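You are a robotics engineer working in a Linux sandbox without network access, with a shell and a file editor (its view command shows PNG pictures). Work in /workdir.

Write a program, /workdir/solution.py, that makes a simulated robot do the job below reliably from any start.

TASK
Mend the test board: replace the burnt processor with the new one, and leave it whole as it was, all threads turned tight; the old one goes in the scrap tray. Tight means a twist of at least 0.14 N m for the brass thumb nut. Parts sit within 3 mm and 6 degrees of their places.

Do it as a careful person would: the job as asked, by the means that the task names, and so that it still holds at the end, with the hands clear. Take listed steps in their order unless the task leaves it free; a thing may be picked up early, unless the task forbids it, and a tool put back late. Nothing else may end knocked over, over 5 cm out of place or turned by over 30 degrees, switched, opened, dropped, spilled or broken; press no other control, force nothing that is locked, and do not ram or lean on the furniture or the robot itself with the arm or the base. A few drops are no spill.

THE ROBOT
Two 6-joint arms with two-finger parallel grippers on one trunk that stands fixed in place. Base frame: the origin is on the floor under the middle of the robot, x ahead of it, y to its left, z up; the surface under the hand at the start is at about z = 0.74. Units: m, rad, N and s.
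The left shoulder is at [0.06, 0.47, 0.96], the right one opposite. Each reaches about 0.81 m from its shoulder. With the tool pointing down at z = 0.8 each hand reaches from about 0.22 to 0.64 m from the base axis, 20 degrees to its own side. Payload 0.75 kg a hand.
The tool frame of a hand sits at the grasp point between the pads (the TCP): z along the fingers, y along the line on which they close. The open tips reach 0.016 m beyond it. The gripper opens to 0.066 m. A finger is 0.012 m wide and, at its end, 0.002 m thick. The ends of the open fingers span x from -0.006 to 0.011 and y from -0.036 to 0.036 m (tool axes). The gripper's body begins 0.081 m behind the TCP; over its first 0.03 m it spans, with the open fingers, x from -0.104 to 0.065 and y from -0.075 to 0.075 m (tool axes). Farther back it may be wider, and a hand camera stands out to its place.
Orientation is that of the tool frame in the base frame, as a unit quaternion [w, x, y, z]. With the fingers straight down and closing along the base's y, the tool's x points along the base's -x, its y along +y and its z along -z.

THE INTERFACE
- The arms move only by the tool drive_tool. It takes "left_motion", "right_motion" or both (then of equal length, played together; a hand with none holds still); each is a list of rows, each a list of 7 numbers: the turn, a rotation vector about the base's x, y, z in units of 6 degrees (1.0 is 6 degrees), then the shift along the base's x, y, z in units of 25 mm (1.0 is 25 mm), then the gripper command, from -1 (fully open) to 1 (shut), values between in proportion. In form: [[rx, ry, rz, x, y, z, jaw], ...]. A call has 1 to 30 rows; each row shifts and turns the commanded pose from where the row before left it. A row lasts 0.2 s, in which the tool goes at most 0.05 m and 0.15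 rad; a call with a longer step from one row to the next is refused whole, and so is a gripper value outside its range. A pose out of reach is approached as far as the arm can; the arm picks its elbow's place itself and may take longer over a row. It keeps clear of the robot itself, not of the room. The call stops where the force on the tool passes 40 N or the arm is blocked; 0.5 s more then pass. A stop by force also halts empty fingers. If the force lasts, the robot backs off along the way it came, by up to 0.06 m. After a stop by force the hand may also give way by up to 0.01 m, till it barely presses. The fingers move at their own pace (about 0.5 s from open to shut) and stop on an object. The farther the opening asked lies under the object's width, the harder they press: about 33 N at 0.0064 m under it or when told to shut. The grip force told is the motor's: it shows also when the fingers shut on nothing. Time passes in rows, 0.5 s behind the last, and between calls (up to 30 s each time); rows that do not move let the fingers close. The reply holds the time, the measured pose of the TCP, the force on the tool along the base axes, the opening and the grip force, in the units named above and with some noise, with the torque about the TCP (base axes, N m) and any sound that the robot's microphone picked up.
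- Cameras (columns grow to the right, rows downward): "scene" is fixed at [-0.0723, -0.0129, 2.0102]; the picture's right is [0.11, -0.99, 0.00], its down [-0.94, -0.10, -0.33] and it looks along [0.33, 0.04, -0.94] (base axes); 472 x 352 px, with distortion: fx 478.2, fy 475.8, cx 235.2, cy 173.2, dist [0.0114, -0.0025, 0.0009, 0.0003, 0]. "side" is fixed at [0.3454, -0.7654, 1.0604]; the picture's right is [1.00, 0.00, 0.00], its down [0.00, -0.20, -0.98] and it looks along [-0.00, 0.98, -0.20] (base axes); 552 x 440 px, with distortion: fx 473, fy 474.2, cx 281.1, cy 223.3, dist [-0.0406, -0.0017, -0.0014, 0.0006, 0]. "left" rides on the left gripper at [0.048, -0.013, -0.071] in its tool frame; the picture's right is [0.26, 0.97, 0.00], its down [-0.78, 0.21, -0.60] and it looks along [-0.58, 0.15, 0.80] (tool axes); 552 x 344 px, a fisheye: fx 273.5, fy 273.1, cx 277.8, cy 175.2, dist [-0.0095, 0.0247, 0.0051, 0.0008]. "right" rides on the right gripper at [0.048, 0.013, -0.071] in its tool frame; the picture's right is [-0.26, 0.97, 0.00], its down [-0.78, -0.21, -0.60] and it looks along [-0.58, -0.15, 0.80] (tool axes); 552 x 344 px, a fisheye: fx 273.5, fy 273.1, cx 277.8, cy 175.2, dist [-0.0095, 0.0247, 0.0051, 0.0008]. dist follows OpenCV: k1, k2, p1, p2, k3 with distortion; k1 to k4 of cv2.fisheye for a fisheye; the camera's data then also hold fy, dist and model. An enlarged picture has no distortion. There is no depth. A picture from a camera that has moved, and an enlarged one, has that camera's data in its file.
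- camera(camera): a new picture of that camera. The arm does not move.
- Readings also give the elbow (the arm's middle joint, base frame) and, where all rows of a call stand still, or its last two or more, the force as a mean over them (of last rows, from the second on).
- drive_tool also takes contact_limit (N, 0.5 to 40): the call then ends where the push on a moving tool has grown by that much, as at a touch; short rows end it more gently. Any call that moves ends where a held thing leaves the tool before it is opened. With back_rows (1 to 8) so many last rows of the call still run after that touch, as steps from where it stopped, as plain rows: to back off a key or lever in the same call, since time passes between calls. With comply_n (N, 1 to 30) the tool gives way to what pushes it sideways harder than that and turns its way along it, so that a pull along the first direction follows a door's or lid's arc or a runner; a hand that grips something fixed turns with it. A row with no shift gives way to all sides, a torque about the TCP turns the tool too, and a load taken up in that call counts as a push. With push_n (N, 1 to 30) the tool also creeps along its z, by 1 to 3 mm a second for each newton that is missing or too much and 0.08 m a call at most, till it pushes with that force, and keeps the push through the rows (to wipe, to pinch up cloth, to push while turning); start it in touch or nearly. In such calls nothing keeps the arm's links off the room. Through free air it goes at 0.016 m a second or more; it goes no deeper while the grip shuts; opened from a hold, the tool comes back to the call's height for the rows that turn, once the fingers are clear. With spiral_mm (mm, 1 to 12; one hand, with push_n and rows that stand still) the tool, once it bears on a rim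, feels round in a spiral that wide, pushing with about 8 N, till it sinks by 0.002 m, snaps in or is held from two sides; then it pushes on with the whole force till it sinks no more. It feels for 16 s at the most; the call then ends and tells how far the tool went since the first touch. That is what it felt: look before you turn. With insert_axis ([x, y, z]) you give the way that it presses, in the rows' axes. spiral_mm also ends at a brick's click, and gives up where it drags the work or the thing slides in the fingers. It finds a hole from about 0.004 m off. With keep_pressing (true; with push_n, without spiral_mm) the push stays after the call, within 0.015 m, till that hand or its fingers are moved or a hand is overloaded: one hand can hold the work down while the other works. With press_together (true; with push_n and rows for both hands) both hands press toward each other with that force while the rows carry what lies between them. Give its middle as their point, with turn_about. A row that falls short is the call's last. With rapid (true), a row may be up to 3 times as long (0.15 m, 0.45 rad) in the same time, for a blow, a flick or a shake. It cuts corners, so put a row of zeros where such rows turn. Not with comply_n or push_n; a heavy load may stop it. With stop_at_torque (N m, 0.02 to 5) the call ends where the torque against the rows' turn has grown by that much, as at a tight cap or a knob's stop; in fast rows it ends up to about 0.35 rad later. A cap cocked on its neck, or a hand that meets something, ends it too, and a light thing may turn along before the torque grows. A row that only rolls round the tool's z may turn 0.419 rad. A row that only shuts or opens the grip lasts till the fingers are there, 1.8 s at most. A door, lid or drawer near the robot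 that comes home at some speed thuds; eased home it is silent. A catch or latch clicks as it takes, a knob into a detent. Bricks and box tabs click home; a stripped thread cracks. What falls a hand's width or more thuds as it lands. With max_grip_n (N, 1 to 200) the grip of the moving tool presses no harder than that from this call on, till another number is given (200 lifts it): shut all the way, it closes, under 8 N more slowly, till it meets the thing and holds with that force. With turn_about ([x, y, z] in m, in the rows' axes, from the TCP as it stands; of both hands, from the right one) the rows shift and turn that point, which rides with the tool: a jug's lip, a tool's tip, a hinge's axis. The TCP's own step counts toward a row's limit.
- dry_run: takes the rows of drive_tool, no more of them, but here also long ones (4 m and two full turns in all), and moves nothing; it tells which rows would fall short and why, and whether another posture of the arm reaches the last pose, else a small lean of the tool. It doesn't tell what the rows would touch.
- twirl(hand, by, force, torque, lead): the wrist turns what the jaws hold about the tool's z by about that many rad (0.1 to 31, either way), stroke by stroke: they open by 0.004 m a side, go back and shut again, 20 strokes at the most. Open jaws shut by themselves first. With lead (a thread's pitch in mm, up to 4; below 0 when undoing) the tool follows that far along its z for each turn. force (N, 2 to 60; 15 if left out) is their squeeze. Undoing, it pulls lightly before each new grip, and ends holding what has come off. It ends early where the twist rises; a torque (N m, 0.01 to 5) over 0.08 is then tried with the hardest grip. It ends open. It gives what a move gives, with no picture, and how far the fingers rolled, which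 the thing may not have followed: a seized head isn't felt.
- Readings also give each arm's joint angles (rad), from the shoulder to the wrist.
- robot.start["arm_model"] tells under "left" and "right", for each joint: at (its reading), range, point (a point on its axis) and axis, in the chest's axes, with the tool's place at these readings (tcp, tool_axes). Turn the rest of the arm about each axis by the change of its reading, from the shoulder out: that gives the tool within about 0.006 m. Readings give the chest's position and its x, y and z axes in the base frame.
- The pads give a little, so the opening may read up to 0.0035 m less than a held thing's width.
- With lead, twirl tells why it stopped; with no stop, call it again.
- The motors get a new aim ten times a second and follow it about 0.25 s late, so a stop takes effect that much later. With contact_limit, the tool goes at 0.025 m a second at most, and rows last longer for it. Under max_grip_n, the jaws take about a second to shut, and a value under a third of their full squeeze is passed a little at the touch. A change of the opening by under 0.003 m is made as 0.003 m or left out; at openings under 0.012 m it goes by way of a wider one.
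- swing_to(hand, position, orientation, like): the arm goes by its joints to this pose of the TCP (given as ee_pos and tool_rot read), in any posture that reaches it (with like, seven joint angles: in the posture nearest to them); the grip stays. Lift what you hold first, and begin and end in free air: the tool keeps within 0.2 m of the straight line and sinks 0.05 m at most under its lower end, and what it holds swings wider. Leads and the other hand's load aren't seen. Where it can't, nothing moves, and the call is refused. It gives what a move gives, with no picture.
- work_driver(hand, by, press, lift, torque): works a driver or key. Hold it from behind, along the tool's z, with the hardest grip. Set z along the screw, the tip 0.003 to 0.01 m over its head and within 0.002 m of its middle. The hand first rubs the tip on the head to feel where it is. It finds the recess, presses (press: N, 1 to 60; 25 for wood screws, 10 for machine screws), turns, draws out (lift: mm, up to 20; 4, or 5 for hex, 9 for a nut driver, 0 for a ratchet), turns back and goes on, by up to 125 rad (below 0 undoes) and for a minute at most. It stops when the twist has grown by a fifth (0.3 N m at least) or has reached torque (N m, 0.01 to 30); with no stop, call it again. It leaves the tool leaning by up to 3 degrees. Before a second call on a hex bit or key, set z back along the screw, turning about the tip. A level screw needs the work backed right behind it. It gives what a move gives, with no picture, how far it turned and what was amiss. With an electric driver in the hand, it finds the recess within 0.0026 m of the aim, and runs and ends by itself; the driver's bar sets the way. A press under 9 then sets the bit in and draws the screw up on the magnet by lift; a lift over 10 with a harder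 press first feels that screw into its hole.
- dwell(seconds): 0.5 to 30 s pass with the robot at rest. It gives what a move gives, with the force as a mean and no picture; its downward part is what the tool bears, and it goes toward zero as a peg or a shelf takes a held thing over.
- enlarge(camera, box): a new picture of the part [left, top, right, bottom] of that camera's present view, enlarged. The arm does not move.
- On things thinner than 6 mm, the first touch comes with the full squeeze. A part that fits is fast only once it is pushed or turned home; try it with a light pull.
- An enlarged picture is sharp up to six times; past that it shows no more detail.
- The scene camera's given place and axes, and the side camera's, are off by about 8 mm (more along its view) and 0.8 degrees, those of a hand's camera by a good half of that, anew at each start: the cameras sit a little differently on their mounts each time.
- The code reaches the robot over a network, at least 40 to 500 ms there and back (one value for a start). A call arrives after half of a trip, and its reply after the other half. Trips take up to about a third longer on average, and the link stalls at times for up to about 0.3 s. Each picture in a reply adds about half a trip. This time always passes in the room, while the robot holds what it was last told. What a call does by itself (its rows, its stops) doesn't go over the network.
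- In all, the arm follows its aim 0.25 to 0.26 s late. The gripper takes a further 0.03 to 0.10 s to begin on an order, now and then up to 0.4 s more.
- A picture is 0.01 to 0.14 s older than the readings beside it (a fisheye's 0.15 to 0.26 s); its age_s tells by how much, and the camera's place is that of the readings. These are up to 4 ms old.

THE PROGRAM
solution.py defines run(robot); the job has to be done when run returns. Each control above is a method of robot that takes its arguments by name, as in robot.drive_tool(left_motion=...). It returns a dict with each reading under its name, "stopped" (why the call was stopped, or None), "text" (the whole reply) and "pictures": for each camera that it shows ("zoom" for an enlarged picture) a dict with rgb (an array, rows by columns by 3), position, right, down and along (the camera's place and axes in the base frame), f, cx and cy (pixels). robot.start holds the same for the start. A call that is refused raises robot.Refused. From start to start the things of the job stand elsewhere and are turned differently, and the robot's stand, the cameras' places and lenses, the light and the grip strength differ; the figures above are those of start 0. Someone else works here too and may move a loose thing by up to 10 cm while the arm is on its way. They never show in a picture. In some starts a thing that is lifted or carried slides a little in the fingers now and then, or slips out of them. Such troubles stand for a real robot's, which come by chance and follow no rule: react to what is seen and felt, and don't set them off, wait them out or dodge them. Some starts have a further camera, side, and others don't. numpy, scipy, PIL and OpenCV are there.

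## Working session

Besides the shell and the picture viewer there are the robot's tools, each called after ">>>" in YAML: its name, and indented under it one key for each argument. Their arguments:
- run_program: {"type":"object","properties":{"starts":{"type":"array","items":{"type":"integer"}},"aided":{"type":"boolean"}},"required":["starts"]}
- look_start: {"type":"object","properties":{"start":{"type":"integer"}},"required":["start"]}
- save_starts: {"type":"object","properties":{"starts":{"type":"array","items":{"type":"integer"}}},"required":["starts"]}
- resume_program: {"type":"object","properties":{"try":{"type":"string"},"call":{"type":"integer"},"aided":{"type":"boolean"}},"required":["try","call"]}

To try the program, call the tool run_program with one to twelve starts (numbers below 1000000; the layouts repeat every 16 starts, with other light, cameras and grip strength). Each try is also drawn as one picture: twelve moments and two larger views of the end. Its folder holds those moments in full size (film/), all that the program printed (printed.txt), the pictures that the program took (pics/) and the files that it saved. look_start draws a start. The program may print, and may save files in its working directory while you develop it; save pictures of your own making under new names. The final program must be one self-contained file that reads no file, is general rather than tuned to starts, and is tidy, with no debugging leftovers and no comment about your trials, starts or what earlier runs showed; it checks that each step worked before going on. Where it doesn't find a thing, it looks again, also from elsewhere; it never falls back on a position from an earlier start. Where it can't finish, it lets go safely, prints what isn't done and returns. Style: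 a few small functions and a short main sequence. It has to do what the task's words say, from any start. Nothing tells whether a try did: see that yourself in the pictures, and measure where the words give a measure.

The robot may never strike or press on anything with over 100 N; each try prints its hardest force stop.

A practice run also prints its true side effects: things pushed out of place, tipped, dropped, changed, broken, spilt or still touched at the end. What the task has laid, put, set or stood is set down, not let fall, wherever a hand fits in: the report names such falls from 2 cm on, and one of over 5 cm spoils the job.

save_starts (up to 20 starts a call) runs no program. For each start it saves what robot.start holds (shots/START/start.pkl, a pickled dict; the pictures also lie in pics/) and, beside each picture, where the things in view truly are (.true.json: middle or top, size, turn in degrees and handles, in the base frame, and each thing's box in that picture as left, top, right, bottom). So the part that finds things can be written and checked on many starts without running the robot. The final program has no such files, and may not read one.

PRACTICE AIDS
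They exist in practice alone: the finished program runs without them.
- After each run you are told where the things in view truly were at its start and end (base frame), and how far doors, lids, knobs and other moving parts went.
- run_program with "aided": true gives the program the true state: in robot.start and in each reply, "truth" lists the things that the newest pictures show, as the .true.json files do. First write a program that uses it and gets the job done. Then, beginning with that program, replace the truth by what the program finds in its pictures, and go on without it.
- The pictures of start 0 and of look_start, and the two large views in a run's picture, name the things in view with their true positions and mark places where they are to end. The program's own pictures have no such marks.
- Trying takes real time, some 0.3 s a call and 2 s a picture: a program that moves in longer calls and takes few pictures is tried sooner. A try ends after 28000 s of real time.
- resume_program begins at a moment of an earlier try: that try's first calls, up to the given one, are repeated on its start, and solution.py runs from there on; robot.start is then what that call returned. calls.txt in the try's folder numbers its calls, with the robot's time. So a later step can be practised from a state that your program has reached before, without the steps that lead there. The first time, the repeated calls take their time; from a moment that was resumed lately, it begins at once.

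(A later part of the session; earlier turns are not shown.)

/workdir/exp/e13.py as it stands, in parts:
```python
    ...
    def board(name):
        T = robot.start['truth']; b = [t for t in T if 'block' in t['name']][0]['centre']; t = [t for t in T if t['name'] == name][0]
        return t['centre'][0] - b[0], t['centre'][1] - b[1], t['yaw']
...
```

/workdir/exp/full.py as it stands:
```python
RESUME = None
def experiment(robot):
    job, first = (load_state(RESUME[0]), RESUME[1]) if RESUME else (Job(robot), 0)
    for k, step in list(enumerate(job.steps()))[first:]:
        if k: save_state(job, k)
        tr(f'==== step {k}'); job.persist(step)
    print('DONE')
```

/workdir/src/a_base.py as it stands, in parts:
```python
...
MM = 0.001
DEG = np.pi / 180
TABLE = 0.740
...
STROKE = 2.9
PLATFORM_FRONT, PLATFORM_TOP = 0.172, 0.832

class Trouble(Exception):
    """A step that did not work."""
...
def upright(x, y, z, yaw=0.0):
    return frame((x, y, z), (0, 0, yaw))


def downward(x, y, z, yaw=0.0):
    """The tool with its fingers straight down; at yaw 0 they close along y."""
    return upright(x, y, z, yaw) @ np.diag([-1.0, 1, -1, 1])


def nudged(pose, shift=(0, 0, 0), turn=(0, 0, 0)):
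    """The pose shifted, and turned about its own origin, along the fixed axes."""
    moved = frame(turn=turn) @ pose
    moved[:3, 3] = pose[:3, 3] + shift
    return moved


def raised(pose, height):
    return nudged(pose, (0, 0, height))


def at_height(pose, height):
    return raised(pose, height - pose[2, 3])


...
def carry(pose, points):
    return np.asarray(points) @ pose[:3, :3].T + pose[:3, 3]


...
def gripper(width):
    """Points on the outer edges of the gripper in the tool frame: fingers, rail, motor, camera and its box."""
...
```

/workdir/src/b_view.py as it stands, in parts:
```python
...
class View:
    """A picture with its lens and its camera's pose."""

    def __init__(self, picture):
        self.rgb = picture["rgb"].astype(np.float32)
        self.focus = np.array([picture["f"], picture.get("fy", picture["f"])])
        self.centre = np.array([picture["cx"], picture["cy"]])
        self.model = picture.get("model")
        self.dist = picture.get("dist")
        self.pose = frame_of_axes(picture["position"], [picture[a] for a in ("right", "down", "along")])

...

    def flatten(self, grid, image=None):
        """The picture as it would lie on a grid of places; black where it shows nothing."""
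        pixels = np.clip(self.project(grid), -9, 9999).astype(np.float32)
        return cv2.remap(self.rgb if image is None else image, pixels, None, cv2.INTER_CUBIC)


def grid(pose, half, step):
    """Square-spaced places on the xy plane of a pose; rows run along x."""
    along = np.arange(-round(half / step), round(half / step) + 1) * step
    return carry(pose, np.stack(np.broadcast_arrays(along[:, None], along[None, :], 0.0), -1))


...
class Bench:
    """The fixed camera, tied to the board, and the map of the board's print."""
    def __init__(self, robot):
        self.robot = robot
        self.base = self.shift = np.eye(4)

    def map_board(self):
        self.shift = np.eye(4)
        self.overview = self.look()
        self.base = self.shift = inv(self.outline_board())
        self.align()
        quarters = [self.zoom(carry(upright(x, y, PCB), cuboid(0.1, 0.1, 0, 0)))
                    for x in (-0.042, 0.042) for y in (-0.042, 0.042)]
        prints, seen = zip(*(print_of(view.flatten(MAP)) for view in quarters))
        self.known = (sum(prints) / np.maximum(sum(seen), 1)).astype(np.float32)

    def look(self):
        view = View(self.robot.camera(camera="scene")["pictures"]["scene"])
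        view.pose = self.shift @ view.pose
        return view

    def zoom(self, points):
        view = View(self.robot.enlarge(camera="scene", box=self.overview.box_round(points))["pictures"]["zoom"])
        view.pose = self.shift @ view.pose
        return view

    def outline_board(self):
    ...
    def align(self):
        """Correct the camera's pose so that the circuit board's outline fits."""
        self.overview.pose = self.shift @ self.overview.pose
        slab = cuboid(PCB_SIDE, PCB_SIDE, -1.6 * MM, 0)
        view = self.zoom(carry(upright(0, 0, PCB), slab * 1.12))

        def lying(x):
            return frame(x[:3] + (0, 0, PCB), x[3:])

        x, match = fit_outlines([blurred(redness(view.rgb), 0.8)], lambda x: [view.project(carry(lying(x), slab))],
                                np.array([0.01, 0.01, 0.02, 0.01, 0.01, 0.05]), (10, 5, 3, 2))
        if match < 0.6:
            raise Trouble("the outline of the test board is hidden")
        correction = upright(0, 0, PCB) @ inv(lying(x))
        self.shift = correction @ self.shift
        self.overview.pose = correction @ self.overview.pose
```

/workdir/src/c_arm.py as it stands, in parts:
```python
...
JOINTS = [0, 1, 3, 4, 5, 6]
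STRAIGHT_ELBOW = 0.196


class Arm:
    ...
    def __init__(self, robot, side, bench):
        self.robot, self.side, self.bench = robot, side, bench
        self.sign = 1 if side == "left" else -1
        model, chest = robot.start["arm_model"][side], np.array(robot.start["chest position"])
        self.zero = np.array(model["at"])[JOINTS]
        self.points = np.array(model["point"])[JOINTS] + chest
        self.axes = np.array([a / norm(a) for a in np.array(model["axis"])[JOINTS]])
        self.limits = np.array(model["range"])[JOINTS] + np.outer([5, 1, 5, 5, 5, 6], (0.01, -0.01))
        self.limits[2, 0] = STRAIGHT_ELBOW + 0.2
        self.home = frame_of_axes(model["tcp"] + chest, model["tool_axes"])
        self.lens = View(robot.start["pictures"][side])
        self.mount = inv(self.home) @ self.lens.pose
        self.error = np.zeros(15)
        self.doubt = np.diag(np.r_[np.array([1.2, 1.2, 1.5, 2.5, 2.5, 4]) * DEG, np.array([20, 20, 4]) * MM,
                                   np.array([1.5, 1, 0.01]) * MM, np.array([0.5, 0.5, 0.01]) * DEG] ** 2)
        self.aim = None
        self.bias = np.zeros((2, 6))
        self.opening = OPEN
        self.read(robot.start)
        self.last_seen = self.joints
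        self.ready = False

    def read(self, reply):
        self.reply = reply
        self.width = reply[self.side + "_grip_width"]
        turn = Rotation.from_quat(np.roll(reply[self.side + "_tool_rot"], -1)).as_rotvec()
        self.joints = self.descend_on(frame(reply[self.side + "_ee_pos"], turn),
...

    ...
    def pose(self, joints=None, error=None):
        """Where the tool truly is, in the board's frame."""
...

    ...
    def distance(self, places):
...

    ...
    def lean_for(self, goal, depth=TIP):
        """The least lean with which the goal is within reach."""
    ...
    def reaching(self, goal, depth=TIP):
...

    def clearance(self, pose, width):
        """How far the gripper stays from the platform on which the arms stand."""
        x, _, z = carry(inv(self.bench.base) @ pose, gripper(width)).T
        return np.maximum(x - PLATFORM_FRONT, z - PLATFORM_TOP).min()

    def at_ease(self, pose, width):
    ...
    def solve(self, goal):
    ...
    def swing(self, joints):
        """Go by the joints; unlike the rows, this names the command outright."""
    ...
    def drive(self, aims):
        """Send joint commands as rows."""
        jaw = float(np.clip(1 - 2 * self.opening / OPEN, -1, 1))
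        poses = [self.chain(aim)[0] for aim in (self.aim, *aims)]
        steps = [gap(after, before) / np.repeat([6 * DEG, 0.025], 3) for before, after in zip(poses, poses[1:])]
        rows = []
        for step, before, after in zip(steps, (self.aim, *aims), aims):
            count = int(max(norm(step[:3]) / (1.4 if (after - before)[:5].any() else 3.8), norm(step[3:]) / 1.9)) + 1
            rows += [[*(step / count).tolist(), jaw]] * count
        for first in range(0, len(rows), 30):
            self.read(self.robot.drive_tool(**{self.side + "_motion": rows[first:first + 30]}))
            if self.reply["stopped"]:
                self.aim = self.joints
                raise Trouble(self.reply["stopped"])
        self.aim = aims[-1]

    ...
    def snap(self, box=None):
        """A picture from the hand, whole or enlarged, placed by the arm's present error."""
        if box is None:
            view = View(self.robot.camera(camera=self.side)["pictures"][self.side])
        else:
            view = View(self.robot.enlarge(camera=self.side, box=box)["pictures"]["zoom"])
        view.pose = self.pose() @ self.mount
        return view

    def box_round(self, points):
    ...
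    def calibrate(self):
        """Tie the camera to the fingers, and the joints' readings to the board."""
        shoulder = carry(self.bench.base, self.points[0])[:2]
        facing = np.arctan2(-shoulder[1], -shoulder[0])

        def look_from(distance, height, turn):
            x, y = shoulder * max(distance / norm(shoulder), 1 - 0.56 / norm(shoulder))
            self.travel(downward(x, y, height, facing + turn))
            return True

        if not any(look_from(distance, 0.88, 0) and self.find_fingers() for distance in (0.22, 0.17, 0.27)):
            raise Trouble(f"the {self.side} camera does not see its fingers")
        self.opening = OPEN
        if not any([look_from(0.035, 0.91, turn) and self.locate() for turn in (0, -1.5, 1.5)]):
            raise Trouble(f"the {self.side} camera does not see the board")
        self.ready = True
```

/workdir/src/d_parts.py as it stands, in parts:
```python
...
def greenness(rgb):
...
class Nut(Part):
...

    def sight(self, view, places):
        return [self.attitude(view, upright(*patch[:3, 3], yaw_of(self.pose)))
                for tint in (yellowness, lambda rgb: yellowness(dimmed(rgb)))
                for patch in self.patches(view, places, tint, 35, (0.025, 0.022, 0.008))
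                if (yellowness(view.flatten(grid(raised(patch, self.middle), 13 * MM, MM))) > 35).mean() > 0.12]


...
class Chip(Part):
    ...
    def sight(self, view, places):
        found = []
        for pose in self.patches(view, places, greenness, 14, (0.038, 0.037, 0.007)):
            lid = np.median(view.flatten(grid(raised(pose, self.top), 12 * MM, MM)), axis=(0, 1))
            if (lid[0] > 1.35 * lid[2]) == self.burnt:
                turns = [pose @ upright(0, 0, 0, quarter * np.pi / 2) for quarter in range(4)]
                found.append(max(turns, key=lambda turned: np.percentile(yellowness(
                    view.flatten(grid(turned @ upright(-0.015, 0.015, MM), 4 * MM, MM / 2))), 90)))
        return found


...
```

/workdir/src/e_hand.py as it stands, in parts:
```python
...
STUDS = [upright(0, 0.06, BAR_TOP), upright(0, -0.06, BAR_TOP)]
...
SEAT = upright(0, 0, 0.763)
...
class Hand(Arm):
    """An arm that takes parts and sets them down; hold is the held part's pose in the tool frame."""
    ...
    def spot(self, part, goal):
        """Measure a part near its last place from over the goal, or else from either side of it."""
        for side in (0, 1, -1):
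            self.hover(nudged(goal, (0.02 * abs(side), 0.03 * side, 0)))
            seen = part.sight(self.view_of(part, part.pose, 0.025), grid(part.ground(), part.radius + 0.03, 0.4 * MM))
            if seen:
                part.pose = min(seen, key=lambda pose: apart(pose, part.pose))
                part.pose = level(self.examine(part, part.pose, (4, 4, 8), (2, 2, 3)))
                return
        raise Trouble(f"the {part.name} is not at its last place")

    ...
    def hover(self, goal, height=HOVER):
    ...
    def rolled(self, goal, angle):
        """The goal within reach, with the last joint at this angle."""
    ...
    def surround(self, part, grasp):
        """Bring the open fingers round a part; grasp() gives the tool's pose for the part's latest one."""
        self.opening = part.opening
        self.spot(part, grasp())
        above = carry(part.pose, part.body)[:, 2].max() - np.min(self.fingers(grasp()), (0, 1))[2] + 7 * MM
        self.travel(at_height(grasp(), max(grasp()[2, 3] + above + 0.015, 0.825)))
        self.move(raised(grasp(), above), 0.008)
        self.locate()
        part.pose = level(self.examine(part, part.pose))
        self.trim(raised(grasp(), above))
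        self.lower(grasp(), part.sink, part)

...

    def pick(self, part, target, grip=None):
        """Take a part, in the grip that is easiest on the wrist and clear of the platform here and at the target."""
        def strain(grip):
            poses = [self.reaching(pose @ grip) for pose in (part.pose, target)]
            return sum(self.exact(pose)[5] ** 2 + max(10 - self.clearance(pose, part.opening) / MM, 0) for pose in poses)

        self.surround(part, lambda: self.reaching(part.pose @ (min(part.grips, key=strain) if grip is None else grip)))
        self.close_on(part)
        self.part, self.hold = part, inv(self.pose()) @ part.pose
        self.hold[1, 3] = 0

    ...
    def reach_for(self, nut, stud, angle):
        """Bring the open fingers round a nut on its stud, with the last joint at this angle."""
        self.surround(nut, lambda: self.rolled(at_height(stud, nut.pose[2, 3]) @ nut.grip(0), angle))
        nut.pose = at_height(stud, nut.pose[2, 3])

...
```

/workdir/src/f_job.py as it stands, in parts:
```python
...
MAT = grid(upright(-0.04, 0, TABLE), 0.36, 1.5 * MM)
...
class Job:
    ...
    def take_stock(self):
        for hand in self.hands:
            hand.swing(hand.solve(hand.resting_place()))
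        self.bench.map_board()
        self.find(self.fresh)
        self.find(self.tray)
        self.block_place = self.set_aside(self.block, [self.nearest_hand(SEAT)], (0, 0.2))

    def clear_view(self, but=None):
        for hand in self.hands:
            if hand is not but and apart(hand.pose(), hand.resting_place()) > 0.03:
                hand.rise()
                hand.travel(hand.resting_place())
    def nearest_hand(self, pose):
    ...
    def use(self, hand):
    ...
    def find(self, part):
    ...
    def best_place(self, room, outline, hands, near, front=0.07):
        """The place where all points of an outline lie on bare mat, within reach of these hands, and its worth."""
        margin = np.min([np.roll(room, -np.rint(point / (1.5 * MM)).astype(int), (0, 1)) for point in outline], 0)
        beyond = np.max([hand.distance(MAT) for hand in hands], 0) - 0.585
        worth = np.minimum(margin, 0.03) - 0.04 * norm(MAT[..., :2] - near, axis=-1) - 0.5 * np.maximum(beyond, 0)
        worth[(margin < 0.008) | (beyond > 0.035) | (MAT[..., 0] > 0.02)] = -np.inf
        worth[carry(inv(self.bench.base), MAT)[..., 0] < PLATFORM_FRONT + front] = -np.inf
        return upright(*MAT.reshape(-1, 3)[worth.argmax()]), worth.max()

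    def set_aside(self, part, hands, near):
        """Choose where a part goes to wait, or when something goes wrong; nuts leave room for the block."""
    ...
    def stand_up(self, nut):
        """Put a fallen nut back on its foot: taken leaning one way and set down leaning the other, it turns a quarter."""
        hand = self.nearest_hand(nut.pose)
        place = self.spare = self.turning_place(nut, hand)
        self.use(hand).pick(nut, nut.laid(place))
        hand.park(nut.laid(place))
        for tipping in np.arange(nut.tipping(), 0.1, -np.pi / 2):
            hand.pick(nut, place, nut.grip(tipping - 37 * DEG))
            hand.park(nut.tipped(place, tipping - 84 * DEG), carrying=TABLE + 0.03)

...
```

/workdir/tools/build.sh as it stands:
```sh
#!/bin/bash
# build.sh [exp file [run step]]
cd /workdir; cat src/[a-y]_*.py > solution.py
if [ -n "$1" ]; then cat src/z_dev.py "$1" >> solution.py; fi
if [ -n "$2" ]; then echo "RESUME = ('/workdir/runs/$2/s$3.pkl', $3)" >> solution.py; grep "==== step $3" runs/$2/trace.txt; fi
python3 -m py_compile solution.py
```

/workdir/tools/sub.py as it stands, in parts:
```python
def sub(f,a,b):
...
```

View /tmp/m.png

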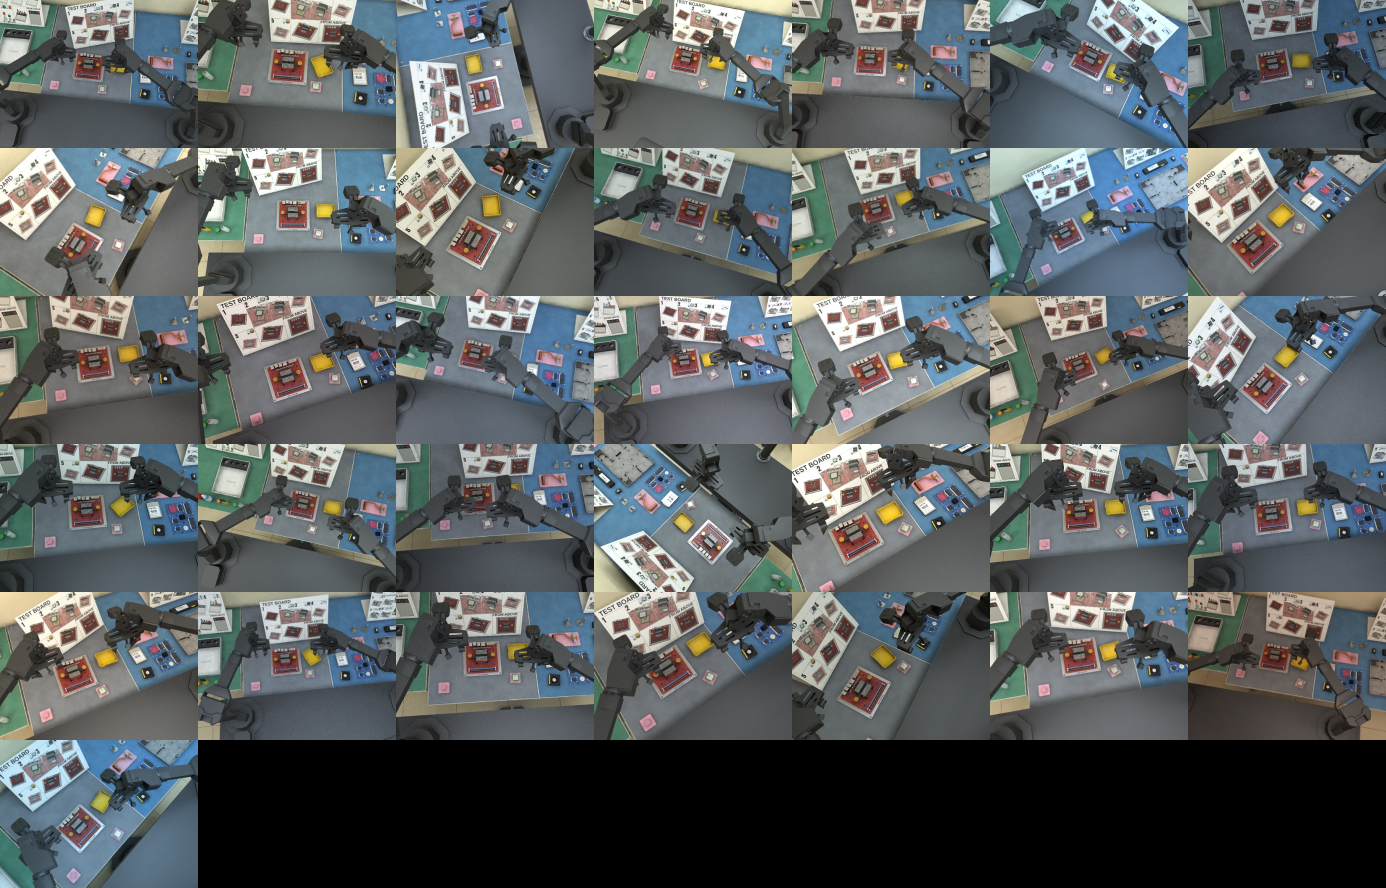

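```bash
cd /workdir; cat tools/sub.py; cat > /tmp/e.py <<'E'
exec(open('/workdir/tools/sub.py').read())
# white balance
sub('b_view.py','''    def __init__(self, picture):
        self.rgb = picture["rgb"].astype(np.float32)
''','''    def __init__(self, picture, gain=1.0):
        self.rgb = (picture["rgb"] * gain).astype(np.float32)
''')
sub('b_view.py','''        return cv2.remap(self.rgb if image is None else image, pixels, None, cv2.INTER_CUBIC)
''','''        return cv2.remap(self.rgb, pixels, None, cv2.INTER_CUBIC)

    def balance(self):
        """The gains that take the colour cast out, by the grey mat round the board."""
        places = grid(upright(0, 0, TABLE), 0.125, 2 * MM)
        colours = self.flatten(places)
        grey = np.median(colours[(abs(places[..., :2]).max(-1) > 0.1) & colours.any(-1)], 0)
        return grey[1] / grey * (0.96, 1, 1.02)
''')
sub('b_view.py','def flatten(self, grid, image=None):','def flatten(self, grid):')
sub('b_view.py','''        self.base = self.shift = np.eye(4)

    def map_board(self):
        self.shift = np.eye(4)
        self.overview = self.look()
        self.base = self.shift = inv(self.outline_board())
        self.align()
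''','''        self.base = self.shift = np.eye(4)
        self.overview = self.known = self.gain = None

    def map_board(self):
        self.overview = View(self.robot.camera(camera="scene")["pictures"]["scene"])
        self.base = self.shift = inv(self.outline_board())
        self.overview.pose = self.shift @ self.overview.pose
        self.gain = self.overview.balance()
        self.align()
''')
sub('b_view.py','''    def look(self):
        view = View(self.robot.camera(camera="scene")["pictures"]["scene"])
        view.pose = self.shift @ view.pose
        return view

''','')
sub('b_view.py','''        view = View(self.robot.enlarge(camera="scene", box=self.overview.box_round(points))["pictures"]["zoom"])
''','''        reply = self.robot.enlarge(camera="scene", box=self.overview.box_round(points))
        view = View(reply["pictures"]["zoom"], self.gain)
''')
sub('b_view.py','''        self.overview.pose = self.shift @ self.overview.pose
        slab =''','''        slab =''')
sub('c_arm.py','View(self.robot.camera(camera=self.side)["pictures"][self.side])','View(self.robot.camera(camera=self.side)["pictures"][self.side], self.gain)')
sub('c_arm.py','View(self.robot.enlarge(camera=self.side, box=box)["pictures"]["zoom"])','View(self.robot.enlarge(camera=self.side, box=box)["pictures"]["zoom"], self.gain)')
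sub('c_arm.py','''        self.error = np.zeros(15)
''','''        self.gain = 1.0
        self.error = np.zeros(15)
''')
sub('c_arm.py','''does not see the board")
        self.ready = True''','''does not see the board")
        self.gain = self.gain * self.snap().balance()
        self.ready = True''')
# burnt test
sub('d_parts.py','''            lid = np.median(view.flatten(grid(raised(pose, self.top), 12 * MM, MM)), axis=(0, 1))
            if (lid[0] > 1.35 * lid[2]) == self.burnt:
''','''            if self.scorched(view, pose) == self.burnt:
''')
sub('d_parts.py','''    def sight(self, view, places):
        found = []
''','''    def scorched(self, view, pose):
        """A burnt lid is darker than the green rim round it, a new one brighter."""
        rim = view.flatten(grid(raised(pose, self.middle), 18 * MM, MM / 2))
        lid = view.flatten(grid(raised(pose, self.top), 12 * MM, MM))
        return np.percentile(lid[..., 1], 20) < 0.9 * np.median(rim[greenness(rim) > 14][:, 1])

    def sight(self, view, places):
        found = []
''')
# elbow
sub('c_arm.py','STRAIGHT_ELBOW = 0.196\n','STRAIGHT_ELBOW = 0.196\nSTEADY_ELBOW = 0.65  # stretched farther than this, the arm follows its command badly\n')
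sub('c_arm.py','self.limits[2, 0] = STRAIGHT_ELBOW + 0.2','self.limits[2, 0] = STEADY_ELBOW')
# column
sub('a_base.py','PLATFORM_FRONT, PLATFORM_TOP = 0.172, 0.832','PLATFORM_FRONT, PLATFORM_TOP, COLUMN = 0.172, 0.832, 0.085')
sub('c_arm.py','''        """How far the gripper stays from the platform on which the arms stand."""
        x, _, z = carry(inv(self.bench.base) @ pose, gripper(width)).T
        return np.maximum(x - PLATFORM_FRONT, z - PLATFORM_TOP).min()
''','''        """How far the gripper stays from the arm's column and the platform on which it stands."""
        points = carry(pose, gripper(width))
        x, _, z = carry(inv(self.bench.base), points).T
        return np.minimum(np.maximum(x - PLATFORM_FRONT, z - PLATFORM_TOP), self.distance(points) - COLUMN).min()
''')
sub('c_arm.py','''            if self.reply["stopped"]:
                self.aim = self.joints
                raise Trouble(self.reply["stopped"])
''','''            stopped = self.reply["stopped"]
            if stopped:
                self.swing(self.joints)
                raise Trouble(stopped)
''')
# pick
sub('e_hand.py','''        self.opening = part.opening
        self.spot(part, grasp())
        above =''','''        if abs(self.solve(grasp())[5] - self.joints[5]) > 0.5:
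            self.hover(grasp())
        above =''')
sub('e_hand.py','''        for side in (0, 1, -1):
            self.hover(nudged''','''        self.opening = part.opening
        for side in (0, 1, -1):
            self.hover(nudged''')
sub('e_hand.py','''        self.surround(part, lambda: self.reaching(part.pose @ (min(part.grips, key=strain) if grip is None else grip)))
''','''        self.spot(part, self.reaching(part.pose @ min(grips or part.grips, key=strain)))
        grip = min(grips or part.grips, key=strain)
        self.surround(part, lambda: self.reaching(part.pose @ grip))
''')
sub('e_hand.py','def pick(self, part, target, grip=None):','def pick(self, part, target, grips=None):')
sub('f_job.py','hand.pick(nut, place, nut.grip(tipping - 37 * DEG))','hand.pick(nut, place, [nut.grip(tipping - 37 * DEG)])')
sub('e_hand.py','''        self.surround(nut, lambda: self.rolled(at_height(stud, nut.pose[2, 3]) @ nut.grip(0), angle))
''','''        def grasp():
            return self.rolled(at_height(stud, nut.pose[2, 3]) @ nut.grip(0), angle)

        self.spot(nut, grasp())
        self.surround(nut, grasp)
''')
sub('f_job.py','''        self.find(self.tray)
        self.block_place = self.set_aside(self.block, [self.nearest_hand(SEAT)], (0, 0.2))
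''','''        self.find(self.tray)
        offset = self.use(self.nearest_hand(STUDS[0])).error[6:9].copy()
        self.bench.base = nudged(self.bench.base, offset)
        for hand in self.hands:
            hand.error[6:9] -= offset * hand.ready
        self.block_place = self.set_aside(self.block, [self.nearest_hand(SEAT)], (0, 0.2))
''')
sub('f_job.py','''        beyond = np.max([hand.distance(MAT) for hand in hands], 0) - 0.585
''','''        beyond = np.max([abs(hand.distance(MAT) - 0.425) for hand in hands], 0) - 0.145
''')
sub('f_job.py','(beyond > 0.035)','(beyond > 0.05)')
E
python3 /tmp/e.py; cat > /tmp/a.py <<'E'
exec(open('/workdir/tools/devlib.py').read())
class R: pass
for s in (6,10,12):
  r=R(); r.start=pickle.load(open(f'/workdir/shots/{s}/start.pkl','rb')); b=Bench(r); h=Hand(r,'left',b)
  sh=h.points[0]
  for z in (.76,.804,.86):
    print(s,z,[ (d,round(h.lean_for(downward(sh[0]+d*.7,sh[1]-d*.714,z))/DEG,1)) for d in (.56,.57,.58,.59,.6,.61,.62,.64,.66,.68,.7,.72)])
E
python3 /tmp/a.py
```

```text
def sub(f,a,b):
    f='/workdir/src/'+f if '/' not in f else f
    s=open(f).read(); assert s.count(a)==1,(f,a,s.count(a)); open(f,'w').write(s.replace(a,b))
6 0.76 [(0.56, np.float64(0.0)), (0.57, np.float64(0.0)), (0.58, np.float64(0.0)), (0.59, np.float64(0.0)), (0.6, np.float64(2.6)), (0.61, np.float64(5.3)), (0.62, np.float64(7.9)), (0.64, np.float64(13.4)), (0.66, np.float64(18.9)), (0.68, np.float64(24.7)), (0.7, np.float64(30.8)), (0.72, np.float64(38.5))]
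6 0.804 [(0.56, np.float64(0.0)), (0.57, np.float64(0.0)), (0.58, np.float64(0.0)), (0.59, np.float64(0.4)), (0.6, np.float64(3.0)), (0.61, np.float64(5.7)), (0.62, np.float64(8.3)), (0.64, np.float64(13.7)), (0.66, np.float64(19.1)), (0.68, np.float64(24.7)), (0.7, np.float64(30.6)), (0.72, np.float64(37.0))]
6 0.86 [(0.56, np.float64(0.0)), (0.57, np.float64(0.0)), (0.58, np.float64(0.0)), (0.59, np.float64(2.2)), (0.6, np.float64(4.8)), (0.61, np.float64(7.5)), (0.62, np.float64(10.1)), (0.64, np.float64(15.3)), (0.66, np.float64(20.7)), (0.68, np.float64(26.1)), (0.7, np.float64(31.8)), (0.72, np.float64(37.8))]
10 0.76 [(0.56, np.float64(0.0)), (0.57, np.float64(0.0)), (0.58, np.float64(0.0)), (0.59, np.float64(0.0)), (0.6, np.float64(2.6)), (0.61, np.float64(5.2)), (0.62, np.float64(7.9)), (0.64, np.float64(13.3)), (0.66, np.float64(18.9)), (0.68, np.float64(24.7)), (0.7, np.float64(30.8)), (0.72, np.float64(38.5))]
10 0.804 [(0.56, np.float64(0.0)), (0.57, np.float64(0.0)), (0.58, np.float64(0.0)), (0.59, np.float64(0.3)), (0.6, np.float64(3.0)), (0.61, np.float64(5.7)), (0.62, np.float64(8.3)), (0.64, np.float64(13.7)), (0.66, np.float64(19.1)), (0.68, np.float64(24.7)), (0.7, np.float64(30.6)), (0.72, np.float64(37.0))]
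10 0.86 [(0.56, np.float64(0.0)), (0.57, np.float64(0.0)), (0.58, np.float64(0.0)), (0.59, np.float64(2.2)), (0.6, np.float64(4.8)), (0.61, np.float64(7.4)), (0.62, np.float64(10.0)), (0.64, np.float64(15.3)), (0.66, np.float64(20.6)), (0.68, np.float64(26.1)), (0.7, np.float64(31.8)), (0.72, np.float64(37.8))]
12 0.76 [(0.56, np.float64(0.0)), (0.57, np.float64(0.0)), (0.58, np.float64(0.0)), (0.59, np.float64(0.0)), (0.6, np.float64(2.6)), (0.61, np.float64(5.3)), (0.62, np.float64(7.9)), (0.64, np.float64(13.4)), (0.66, np.float64(18.9)), (0.68, np.float64(24.7)), (0.7, np.float64(30.9)), (0.72, np.float64(38.5))]
12 0.804 [(0.56, np.float64(0.0)), (0.57, np.float64(0.0)), (0.58, np.float64(0.0)), (0.59, np.float64(0.4)), (0.6, np.float64(3.0)), (0.61, np.float64(5.7)), (0.62, np.float64(8.3)), (0.64, np.float64(13.7)), (0.66, np.float64(19.1)), (0.68, np.float64(24.7)), (0.7, np.float64(30.6)), (0.72, np.float64(37.0))]
12 0.86 [(0.56, np.float64(0.0)), (0.57, np.float64(0.0)), (0.58, np.float64(0.0)), (0.59, np.float64(2.2)), (0.6, np.float64(4.8)), (0.61, np.float64(7.5)), (0.62, np.float64(10.1)), (0.64, np.float64(15.3)), (0.66, np.float64(20.7)), (0.68, np.float64(26.1)), (0.7, np.float64(31.8)), (0.72, np.float64(37.8))]
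```

```bash
cd /workdir; tools/build.sh exp/full.py
```

```text
(no output)
```

>>> run_program:
  starts: [6,10,12,13,2,4]
  aided: true

```text
start 6: the program ran to its end; ended at 730 s after 571 calls; force stops 0; side effects: none; picture: runs/044_start6/film.png
truly, at the start (base frame, m): new processor middle [0.311, -0.234, 0.755], turned -104.0 degrees; finned aluminium block middle [0.462, -0.038, 0.78], turned -90.0 degrees; black clamp bar middle [0.462, -0.038, 0.773], turned -90.0 degrees; brass thumb nut middle [0.462, 0.022, 0.788], turned -90.0 degrees; brass thumb nut middle [0.462, -0.098, 0.788], turned -90.0 degrees; rig scrap top [0.457, -0.213, 0.744], turned -103.0 degrees; pink chip rest middle [0.312, 0.167, 0.746], turned -90.0 degrees; pink chip rest middle [0.311, -0.234, 0.746], turned -104.0 degrees; black blower middle [0.317, -0.415, 0.745], turned -98.0 degrees; scrap tray middle [0.457, -0.213, 0.751], turned -103.0 degrees; disk caddy middle [0.437, -0.413, 0.745], turned -87.0 degrees; swab tube middle [0.365, 0.357, 0.781], turned -90.0 degrees; copper heat pipe middle [0.547, -0.508, 0.753], turned -90.0 degrees; blue main board middle [0.377, -0.56, 0.748], turned -88.0 degrees; pink cooler rest middle [0.547, -0.51, 0.748], turned -90.0 degrees; green swab lid middle [0.365, 0.413, 0.748], turned -90.0 degrees
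truly, at the end (base frame, m): new processor middle [0.311, -0.234, 0.755], turned -104.0 degrees; finned aluminium block middle [0.462, -0.038, 0.78], turned -90.0 degrees; black clamp bar middle [0.462, -0.038, 0.775], turned -90.0 degrees; brass thumb nut middle [0.369, 0.106, 0.75], turned 74.0 degrees; brass thumb nut middle [0.462, -0.098, 0.788], turned 14.0 degrees; rig scrap top [0.457, -0.213, 0.744], turned -103.0 degrees; scrap tray middle [0.457, -0.213, 0.751], turned -103.0 degrees; pink chip rest middle [0.311, -0.234, 0.746], turned -104.0 degrees; yellow dusting brush middle [0.365, 0.47, 0.785], turned -90.0 degrees; orange spray cap middle [0.365, 0.525, 0.752], turned -90.0 degrees; test board leaflet middle [0.742, -0.147, 0.873], turned -92.0 degrees; swab tube middle [0.365, 0.357, 0.781], turned -90.0 degrees; pink chip rest middle [0.312, 0.167, 0.746], turned -90.0 degrees; green swab lid middle [0.365, 0.413, 0.748], turned -90.0 degrees; disk caddy middle [0.437, -0.413, 0.745], turned -87.0 degrees; black blower middle [0.317, -0.415, 0.745], turned -98.0 degrees
Trouble: the left hand is held back
Trouble: the left hand is held back
Trouble: stopped in row 12 (right hand): the held thing left the tool; the commanded pose is now the measured one
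Trouble: stopped in row 25 (right hand): the held thing left the tool; the commanded pose is now the measured one
Trouble: stopped in row 5 (right hand): the held thing left the tool; the commanded pose is now the measured one
Trouble: stopped in row 26 (right hand): the held thing left the tool; the commanded pose is now the measured one
Trouble: stopped in row 14 (right hand): the held thing left the tool; the commanded pose is now the measured one
Trouble: stopped in row 25 (right hand): the held thing left the tool; the commanded pose is now the measured one
FAILED Trouble('stopped in row 25 (right hand): the held thing left the tool; the commanded pose is now the measured one')

start 10: the program ran to its end; ended at 2053 s after 2029 calls; force stops 0; side effects: none; picture: runs/044_start10/film.png
truly, at the start (base frame, m): new processor middle [0.315, -0.034, 0.755], turned -96.0 degrees; finned aluminium block middle [0.462, 0.062, 0.78], turned -90.0 degrees; black clamp bar middle [0.462, 0.062, 0.773], turned -90.0 degrees; brass thumb nut middle [0.462, 0.122, 0.788], turned -90.0 degrees; brass thumb nut middle [0.462, 0.002, 0.788], turned -90.0 degrees; rig scrap top [0.487, -0.138, 0.744], turned -90.0 degrees; scrap tray middle [0.487, -0.138, 0.751], turned -90.0 degrees; pink chip rest middle [0.315, -0.034, 0.746], turned -96.0 degrees; disk caddy middle [0.437, -0.313, 0.745], turned -87.0 degrees; black blower middle [0.317, -0.315, 0.745], turned -98.0 degrees; copper heat pipe middle [0.547, -0.408, 0.753], turned -90.0 degrees; pink chip rest middle [0.312, 0.267, 0.746], turned -90.0 degrees; pink cooler rest middle [0.547, -0.41, 0.748], turned -90.0 degrees; blue main board middle [0.377, -0.46, 0.748], turned -88.0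 degrees; swab tube middle [0.365, 0.457, 0.781], turned -90.0 degrees; left lid hinge middle [0.647, -0.445, 0.766], turned -95.0 degrees
truly, at the end (base frame, m): new processor middle [0.462, 0.063, 0.761], turned -90.0 degrees; finned aluminium block middle [0.462, 0.062, 0.78], turned -90.0 degrees; black clamp bar middle [0.463, 0.063, 0.774], turned -90.0 degrees; brass thumb nut middle [0.462, 0.122, 0.789], turned 101.0 degrees; brass thumb nut middle [0.462, 0.002, 0.788], turned 83.0 degrees; burnt processor middle [0.479, -0.145, 0.746], turned -90.0 degrees; rig scrap top [0.487, -0.138, 0.744], turned -90.0 degrees; scrap tray middle [0.487, -0.138, 0.751], turned -90.0 degrees; pink chip rest middle [0.315, -0.034, 0.746], turned -96.0 degrees; test board leaflet middle [0.72, 0.113, 0.873], turned -90.0 degrees; blue main board middle [0.377, -0.46, 0.748], turned -88.0 degrees; disk caddy middle [0.437, -0.313, 0.745], turned -87.0 degrees; pink chip rest middle [0.312, 0.267, 0.746], turned -90.0 degrees; black blower middle [0.317, -0.315, 0.745], turned -98.0 degrees; copper heat pipe middle [0.547, -0.408, 0.753], turned -90.0 degrees; pink cooler rest middle [0.547, -0.41, 0.748], turned -90.0 degrees
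Trouble: the burnt processor is not as it should be
Trouble: the clamp bar is not as it should be
Trouble: something is in the way at the left nut
Trouble: the fingers missed the right nut
Trouble: stopped in row 9 (left hand): the held thing left the tool; the commanded pose is now the measured one
Trouble: the left hand is held back
Trouble: the fingers missed the right nut
Trouble: stopped in row 2 (left hand): the held thing left the tool; the commanded pose is now the measured one
Trouble: stopped in row 2 (left hand): the held thing left the tool; the commanded pose is now the measured one
Trouble: stopped in row 2 (left hand): the held thing left the tool; the commanded pose is now the measured one
Trouble: the fingers missed the right nut
Trouble: stopped in row 2 (left hand): the held thing left the tool; the commanded pose is now the measured one
Trouble: stopped in row 7 (left hand): the held thing left the tool; the commanded pose is now the measured one
Trouble: stopped in row 2 (left hand): the held thing left the tool; the commanded pose is now the measured one
FAILED Trouble('stopped in row 2 (left hand): the held thing left the tool; the commanded pose is now the measured one')

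start 12: the program ran to its end; ended at 1636 s after 1161 calls; force stops 0; side effects: none; picture: runs/044_start12/film.png
truly, at the start (base frame, m): new processor middle [0.323, -0.138, 0.755], turned -119.0 degrees; finned aluminium block middle [0.412, 0.112, 0.78], turned -90.0 degrees; black clamp bar middle [0.412, 0.112, 0.773], turned -90.0 degrees; brass thumb nut middle [0.412, 0.172, 0.788], turned -90.0 degrees; brass thumb nut middle [0.412, 0.052, 0.788], turned -90.0 degrees; rig scrap top [0.437, -0.088, 0.744], turned -90.0 degrees; pink chip rest middle [0.323, -0.138, 0.746], turned -119.0 degrees; pink chip rest middle [0.262, 0.317, 0.746], turned -90.0 degrees; scrap tray middle [0.437, -0.088, 0.751], turned -90.0 degrees; black blower middle [0.267, -0.265, 0.745], turned -98.0 degrees; disk caddy middle [0.387, -0.263, 0.745], turned -87.0 degrees; swab tube middle [0.315, 0.507, 0.781], turned -90.0 degrees
truly, at the end (base frame, m): new processor middle [0.412, 0.112, 0.761], turned -90.0 degrees; finned aluminium block middle [0.412, 0.112, 0.78], turned -90.0 degrees; black clamp bar middle [0.413, 0.112, 0.774], turned -90.0 degrees; brass thumb nut middle [0.412, 0.172, 0.789], turned -23.0 degrees; brass thumb nut middle [0.412, 0.052, 0.788], turned 2.0 degrees; burnt processor middle [0.432, -0.082, 0.746], turned -90.0 degrees; rig scrap top [0.437, -0.088, 0.744], turned -90.0 degrees; swab tube middle [0.315, 0.507, 0.781], turned -90.0 degrees; yellow dusting brush middle [0.315, 0.62, 0.785], turned -90.0 degrees; green swab lid middle [0.315, 0.563, 0.748], turned -90.0 degrees; blue main board middle [0.327, -0.41, 0.748], turned -88.0 degrees; orange spray cap middle [0.315, 0.675, 0.752], turned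 -90.0 degrees; blue spray bottle middle [0.315, 0.735, 0.793], turned -90.0 degrees; pink chip rest middle [0.262, 0.317, 0.746], turned -90.0 degrees; pink cooler rest middle [0.497, -0.36, 0.748], turned -90.0 degrees; black blower middle [0.267, -0.265, 0.745], turned -98.0 degrees
Trouble: the fingers missed the burnt processor
DONE

start 13: the program ran to its end; ended at 817 s after 532 calls; force stops 0; side effects: none; picture: runs/044_start13/film.png
truly, at the start (base frame, m): new processor middle [0.278, -0.009, 0.755], turned -59.0 degrees; finned aluminium block middle [0.362, 0.212, 0.78], turned -90.0 degrees; black clamp bar middle [0.362, 0.212, 0.773], turned -90.0 degrees; brass thumb nut middle [0.362, 0.272, 0.788], turned -90.0 degrees; brass thumb nut middle [0.362, 0.152, 0.788], turned -90.0 degrees; rig scrap top [0.387, 0.012, 0.744], turned -90.0 degrees; scrap tray middle [0.387, 0.012, 0.751], turned -90.0 degrees; pink chip rest middle [0.278, -0.009, 0.746], turned -59.0 degrees; disk caddy middle [0.337, -0.163, 0.745], turned -87.0 degrees; black blower middle [0.217, -0.165, 0.745], turned -98.0 degrees; copper heat pipe middle [0.447, -0.258, 0.753], turned -90.0 degrees; test board leaflet middle [0.601, 0.12, 0.873], turned -84.0 degrees; pink cooler rest middle [0.447, -0.26, 0.748], turned -90.0 degrees; swab tube middle [0.265, 0.607, 0.781], turned -90.0 degrees; blue main board middle [0.277, -0.31, 0.748], turned -88.0 degrees; pink chip rest middle [0.212, 0.417, 0.746], turned -90.0 degrees
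truly, at the end (base frame, m): new processor middle [0.362, 0.212, 0.761], turned -90.0 degrees; finned aluminium block middle [0.372, 0.405, 0.757], turned -89.0 degrees; black clamp bar middle [0.372, 0.405, 0.75], turned -89.0 degrees; brass thumb nut middle [0.309, 0.345, 0.75], turned 56.0 degrees; brass thumb nut middle [0.251, 0.081, 0.75], turned 76.0 degrees; burnt processor middle [0.382, 0.02, 0.746], turned -90.0 degrees; rig scrap top [0.387, 0.012, 0.744], turned -90.0 degrees; swab tube middle [0.265, 0.607, 0.781], turned -90.0 degrees; pink chip rest middle [0.212, 0.417, 0.746], turned -90.0 degrees; yellow dusting brush middle [0.265, 0.72, 0.785], turned -90.0 degrees; blue main board middle [0.277, -0.31, 0.748], turned -88.0 degrees; right lid hinge middle [0.547, -0.365, 0.766], turned -85.0 degrees; white cleaning caddy middle [0.45, 0.74, 0.754], turned -90.0 degrees; blue spray bottle middle [0.265, 0.835, 0.793], turned -90.0 degrees; pink cooler rest middle [0.447, -0.26, 0.748], turned -90.0 degrees; copper heat pipe middle [0.447, -0.258, 0.753], turned -90.0 degrees
Trouble: something is in the way at the finned block
Trouble: there is no room for the finned block
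Trouble: there is no room for the finned block
Trouble: there is no room for the finned block
Trouble: there is no room for the finned block
Trouble: there is no room for the finned block
Trouble: there is no room for the finned block
FAILED Trouble('there is no room for the finned block')

start 2: the program ran to its end; ended at 1590 s after 1202 calls; force stops 0; side effects: none; picture: runs/044_start2/film.png
truly, at the start (base frame, m): new processor middle [0.342, 0.041, 0.755], turned -93.0 degrees; finned aluminium block middle [0.462, 0.212, 0.78], turned -90.0 degrees; black clamp bar middle [0.462, 0.212, 0.773], turned -90.0 degrees; brass thumb nut middle [0.462, 0.272, 0.788], turned -90.0 degrees; brass thumb nut middle [0.462, 0.152, 0.788], turned -90.0 degrees; rig scrap top [0.487, 0.012, 0.744], turned -90.0 degrees; pink chip rest middle [0.342, 0.041, 0.746], turned -93.0 degrees; black blower middle [0.317, -0.165, 0.745], turned -98.0 degrees; disk caddy middle [0.437, -0.163, 0.745], turned -87.0 degrees; scrap tray middle [0.487, 0.012, 0.751], turned -90.0 degrees; pink chip rest middle [0.312, 0.417, 0.746], turned -90.0 degrees; swab tube middle [0.365, 0.607, 0.781], turned -90.0 degrees; copper heat pipe middle [0.547, -0.258, 0.753], turned -90.0 degrees; blue main board middle [0.377, -0.31, 0.748], turned -88.0 degrees; pink cooler rest middle [0.547, -0.26, 0.748], turned -90.0 degrees; test board leaflet middle [0.691, 0.194, 0.873], turned -91.0 degrees
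truly, at the end (base frame, m): new processor middle [0.462, 0.212, 0.761], turned -90.0 degrees; finned aluminium block middle [0.462, 0.212, 0.78], turned -90.0 degrees; black clamp bar middle [0.463, 0.212, 0.774], turned -90.0 degrees; brass thumb nut middle [0.462, 0.272, 0.789], turned 21.0 degrees; brass thumb nut middle [0.462, 0.152, 0.788], turned 19.0 degrees; burnt processor middle [0.483, 0.018, 0.746], turned -90.0 degrees; rig scrap top [0.487, 0.012, 0.744], turned -90.0 degrees; swab tube middle [0.365, 0.607, 0.781], turned -90.0 degrees; pink chip rest middle [0.312, 0.417, 0.746], turned -90.0 degrees; green swab lid middle [0.365, 0.663, 0.748], turned -90.0 degrees; yellow dusting brush middle [0.365, 0.72, 0.785], turned -90.0 degrees; blue main board middle [0.377, -0.31, 0.748], turned -88.0 degrees; orange spray cap middle [0.365, 0.775, 0.752], turned -90.0 degrees; blue spray bottle middle [0.365, 0.835, 0.793], turned -90.0 degrees; black blower middle [0.317, -0.165, 0.745], turned -98.0 degrees; pink cooler rest middle [0.547, -0.26, 0.748], turned -90.0 degrees
Trouble: the fingers missed the burnt processor
Trouble: the right nut is not as it should be
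DONE

start 4: the program ran to its end; ended at 1340 s after 1045 calls; force stops 1, the hardest at 40 N; side effects: none; picture: runs/044_start4/film.png
truly, at the start (base frame, m): new processor middle [0.299, -0.094, 0.755], turned -99.0 degrees; finned aluminium block middle [0.412, 0.112, 0.78], turned -90.0 degrees; black clamp bar middle [0.412, 0.112, 0.773], turned -90.0 degrees; brass thumb nut middle [0.412, 0.172, 0.788], turned -90.0 degrees; brass thumb nut middle [0.412, 0.052, 0.788], turned -90.0 degrees; rig scrap top [0.417, -0.092, 0.744], turned 161.0 degrees; pink chip rest middle [0.299, -0.094, 0.746], turned -99.0 degrees; scrap tray middle [0.417, -0.092, 0.751], turned 161.0 degrees; disk caddy middle [0.387, -0.263, 0.745], turned -87.0 degrees; pink chip rest middle [0.262, 0.317, 0.746], turned -90.0 degrees; black blower middle [0.267, -0.265, 0.745], turned -98.0 degrees; copper heat pipe middle [0.497, -0.358, 0.753], turned -90.0 degrees; swab tube middle [0.315, 0.507, 0.781], turned -90.0 degrees; pink cooler rest middle [0.497, -0.36, 0.748], turned -90.0 degrees; test board leaflet middle [0.714, 0.01, 0.873], turned -84.0 degrees; blue main board middle [0.327, -0.41, 0.748], turned -88.0 degrees
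truly, at the end (base frame, m): new processor middle [0.412, 0.112, 0.761], turned -90.0 degrees; finned aluminium block middle [0.412, 0.112, 0.78], turned -90.0 degrees; black clamp bar middle [0.412, 0.112, 0.775], turned -90.0 degrees; brass thumb nut middle [0.412, 0.172, 0.788], turned -165.0 degrees; brass thumb nut middle [0.33, 0.296, 0.75], turned 166.0 degrees; burnt processor middle [0.404, -0.1, 0.746], turned -113.0 degrees; rig scrap top [0.417, -0.092, 0.744], turned 161.0 degrees; pink chip rest middle [0.262, 0.317, 0.746], turned -90.0 degrees; swab tube middle [0.315, 0.507, 0.781], turned -90.0 degrees; green swab lid middle [0.315, 0.563, 0.748], turned -90.0 degrees; blue main board middle [0.327, -0.41, 0.748], turned -88.0 degrees; yellow dusting brush middle [0.315, 0.62, 0.785], turned -90.0 degrees; black blower middle [0.267, -0.265, 0.745], turned -98.0 degrees; pink cooler rest middle [0.497, -0.36, 0.748], turned -90.0 degrees; disk caddy middle [0.387, -0.263, 0.745], turned -87.0 degrees; copper heat pipe middle [0.497, -0.358, 0.753], turned -90.0 degrees
Trouble: stopped in row 14 (left hand): the held thing left the tool; the commanded pose is now the measured one
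Trouble: the burnt processor slipped from the fingers
Trouble: the left arm does not reach its goal
Trouble: the left arm does not reach its goal
Trouble: the left arm does not reach its goal
Trouble: the left arm does not reach its goal
Trouble: stopped in row 1 (left hand): the force on the tool passed its limit at 40 N (the readings are from after the stop); the commanded pose is now the measured one
Trouble: the right nut is not as it should be
FAILED Trouble('the right nut is not as it should be')
```

```bash
cd /workdir; for r in runs/043*; do echo "== $r"; grep -c . $r/trace.txt; grep "====\|RECOVER" $r/trace.txt | cut -c1-110 | tr '\n' ';' | sed 's/==== step//g; s/  */ /g'; echo; done
```

```text
== runs/043*
grep: runs/043*/trace.txt: No such file or directory
grep: runs/043*/trace.txt: No such file or directory
```

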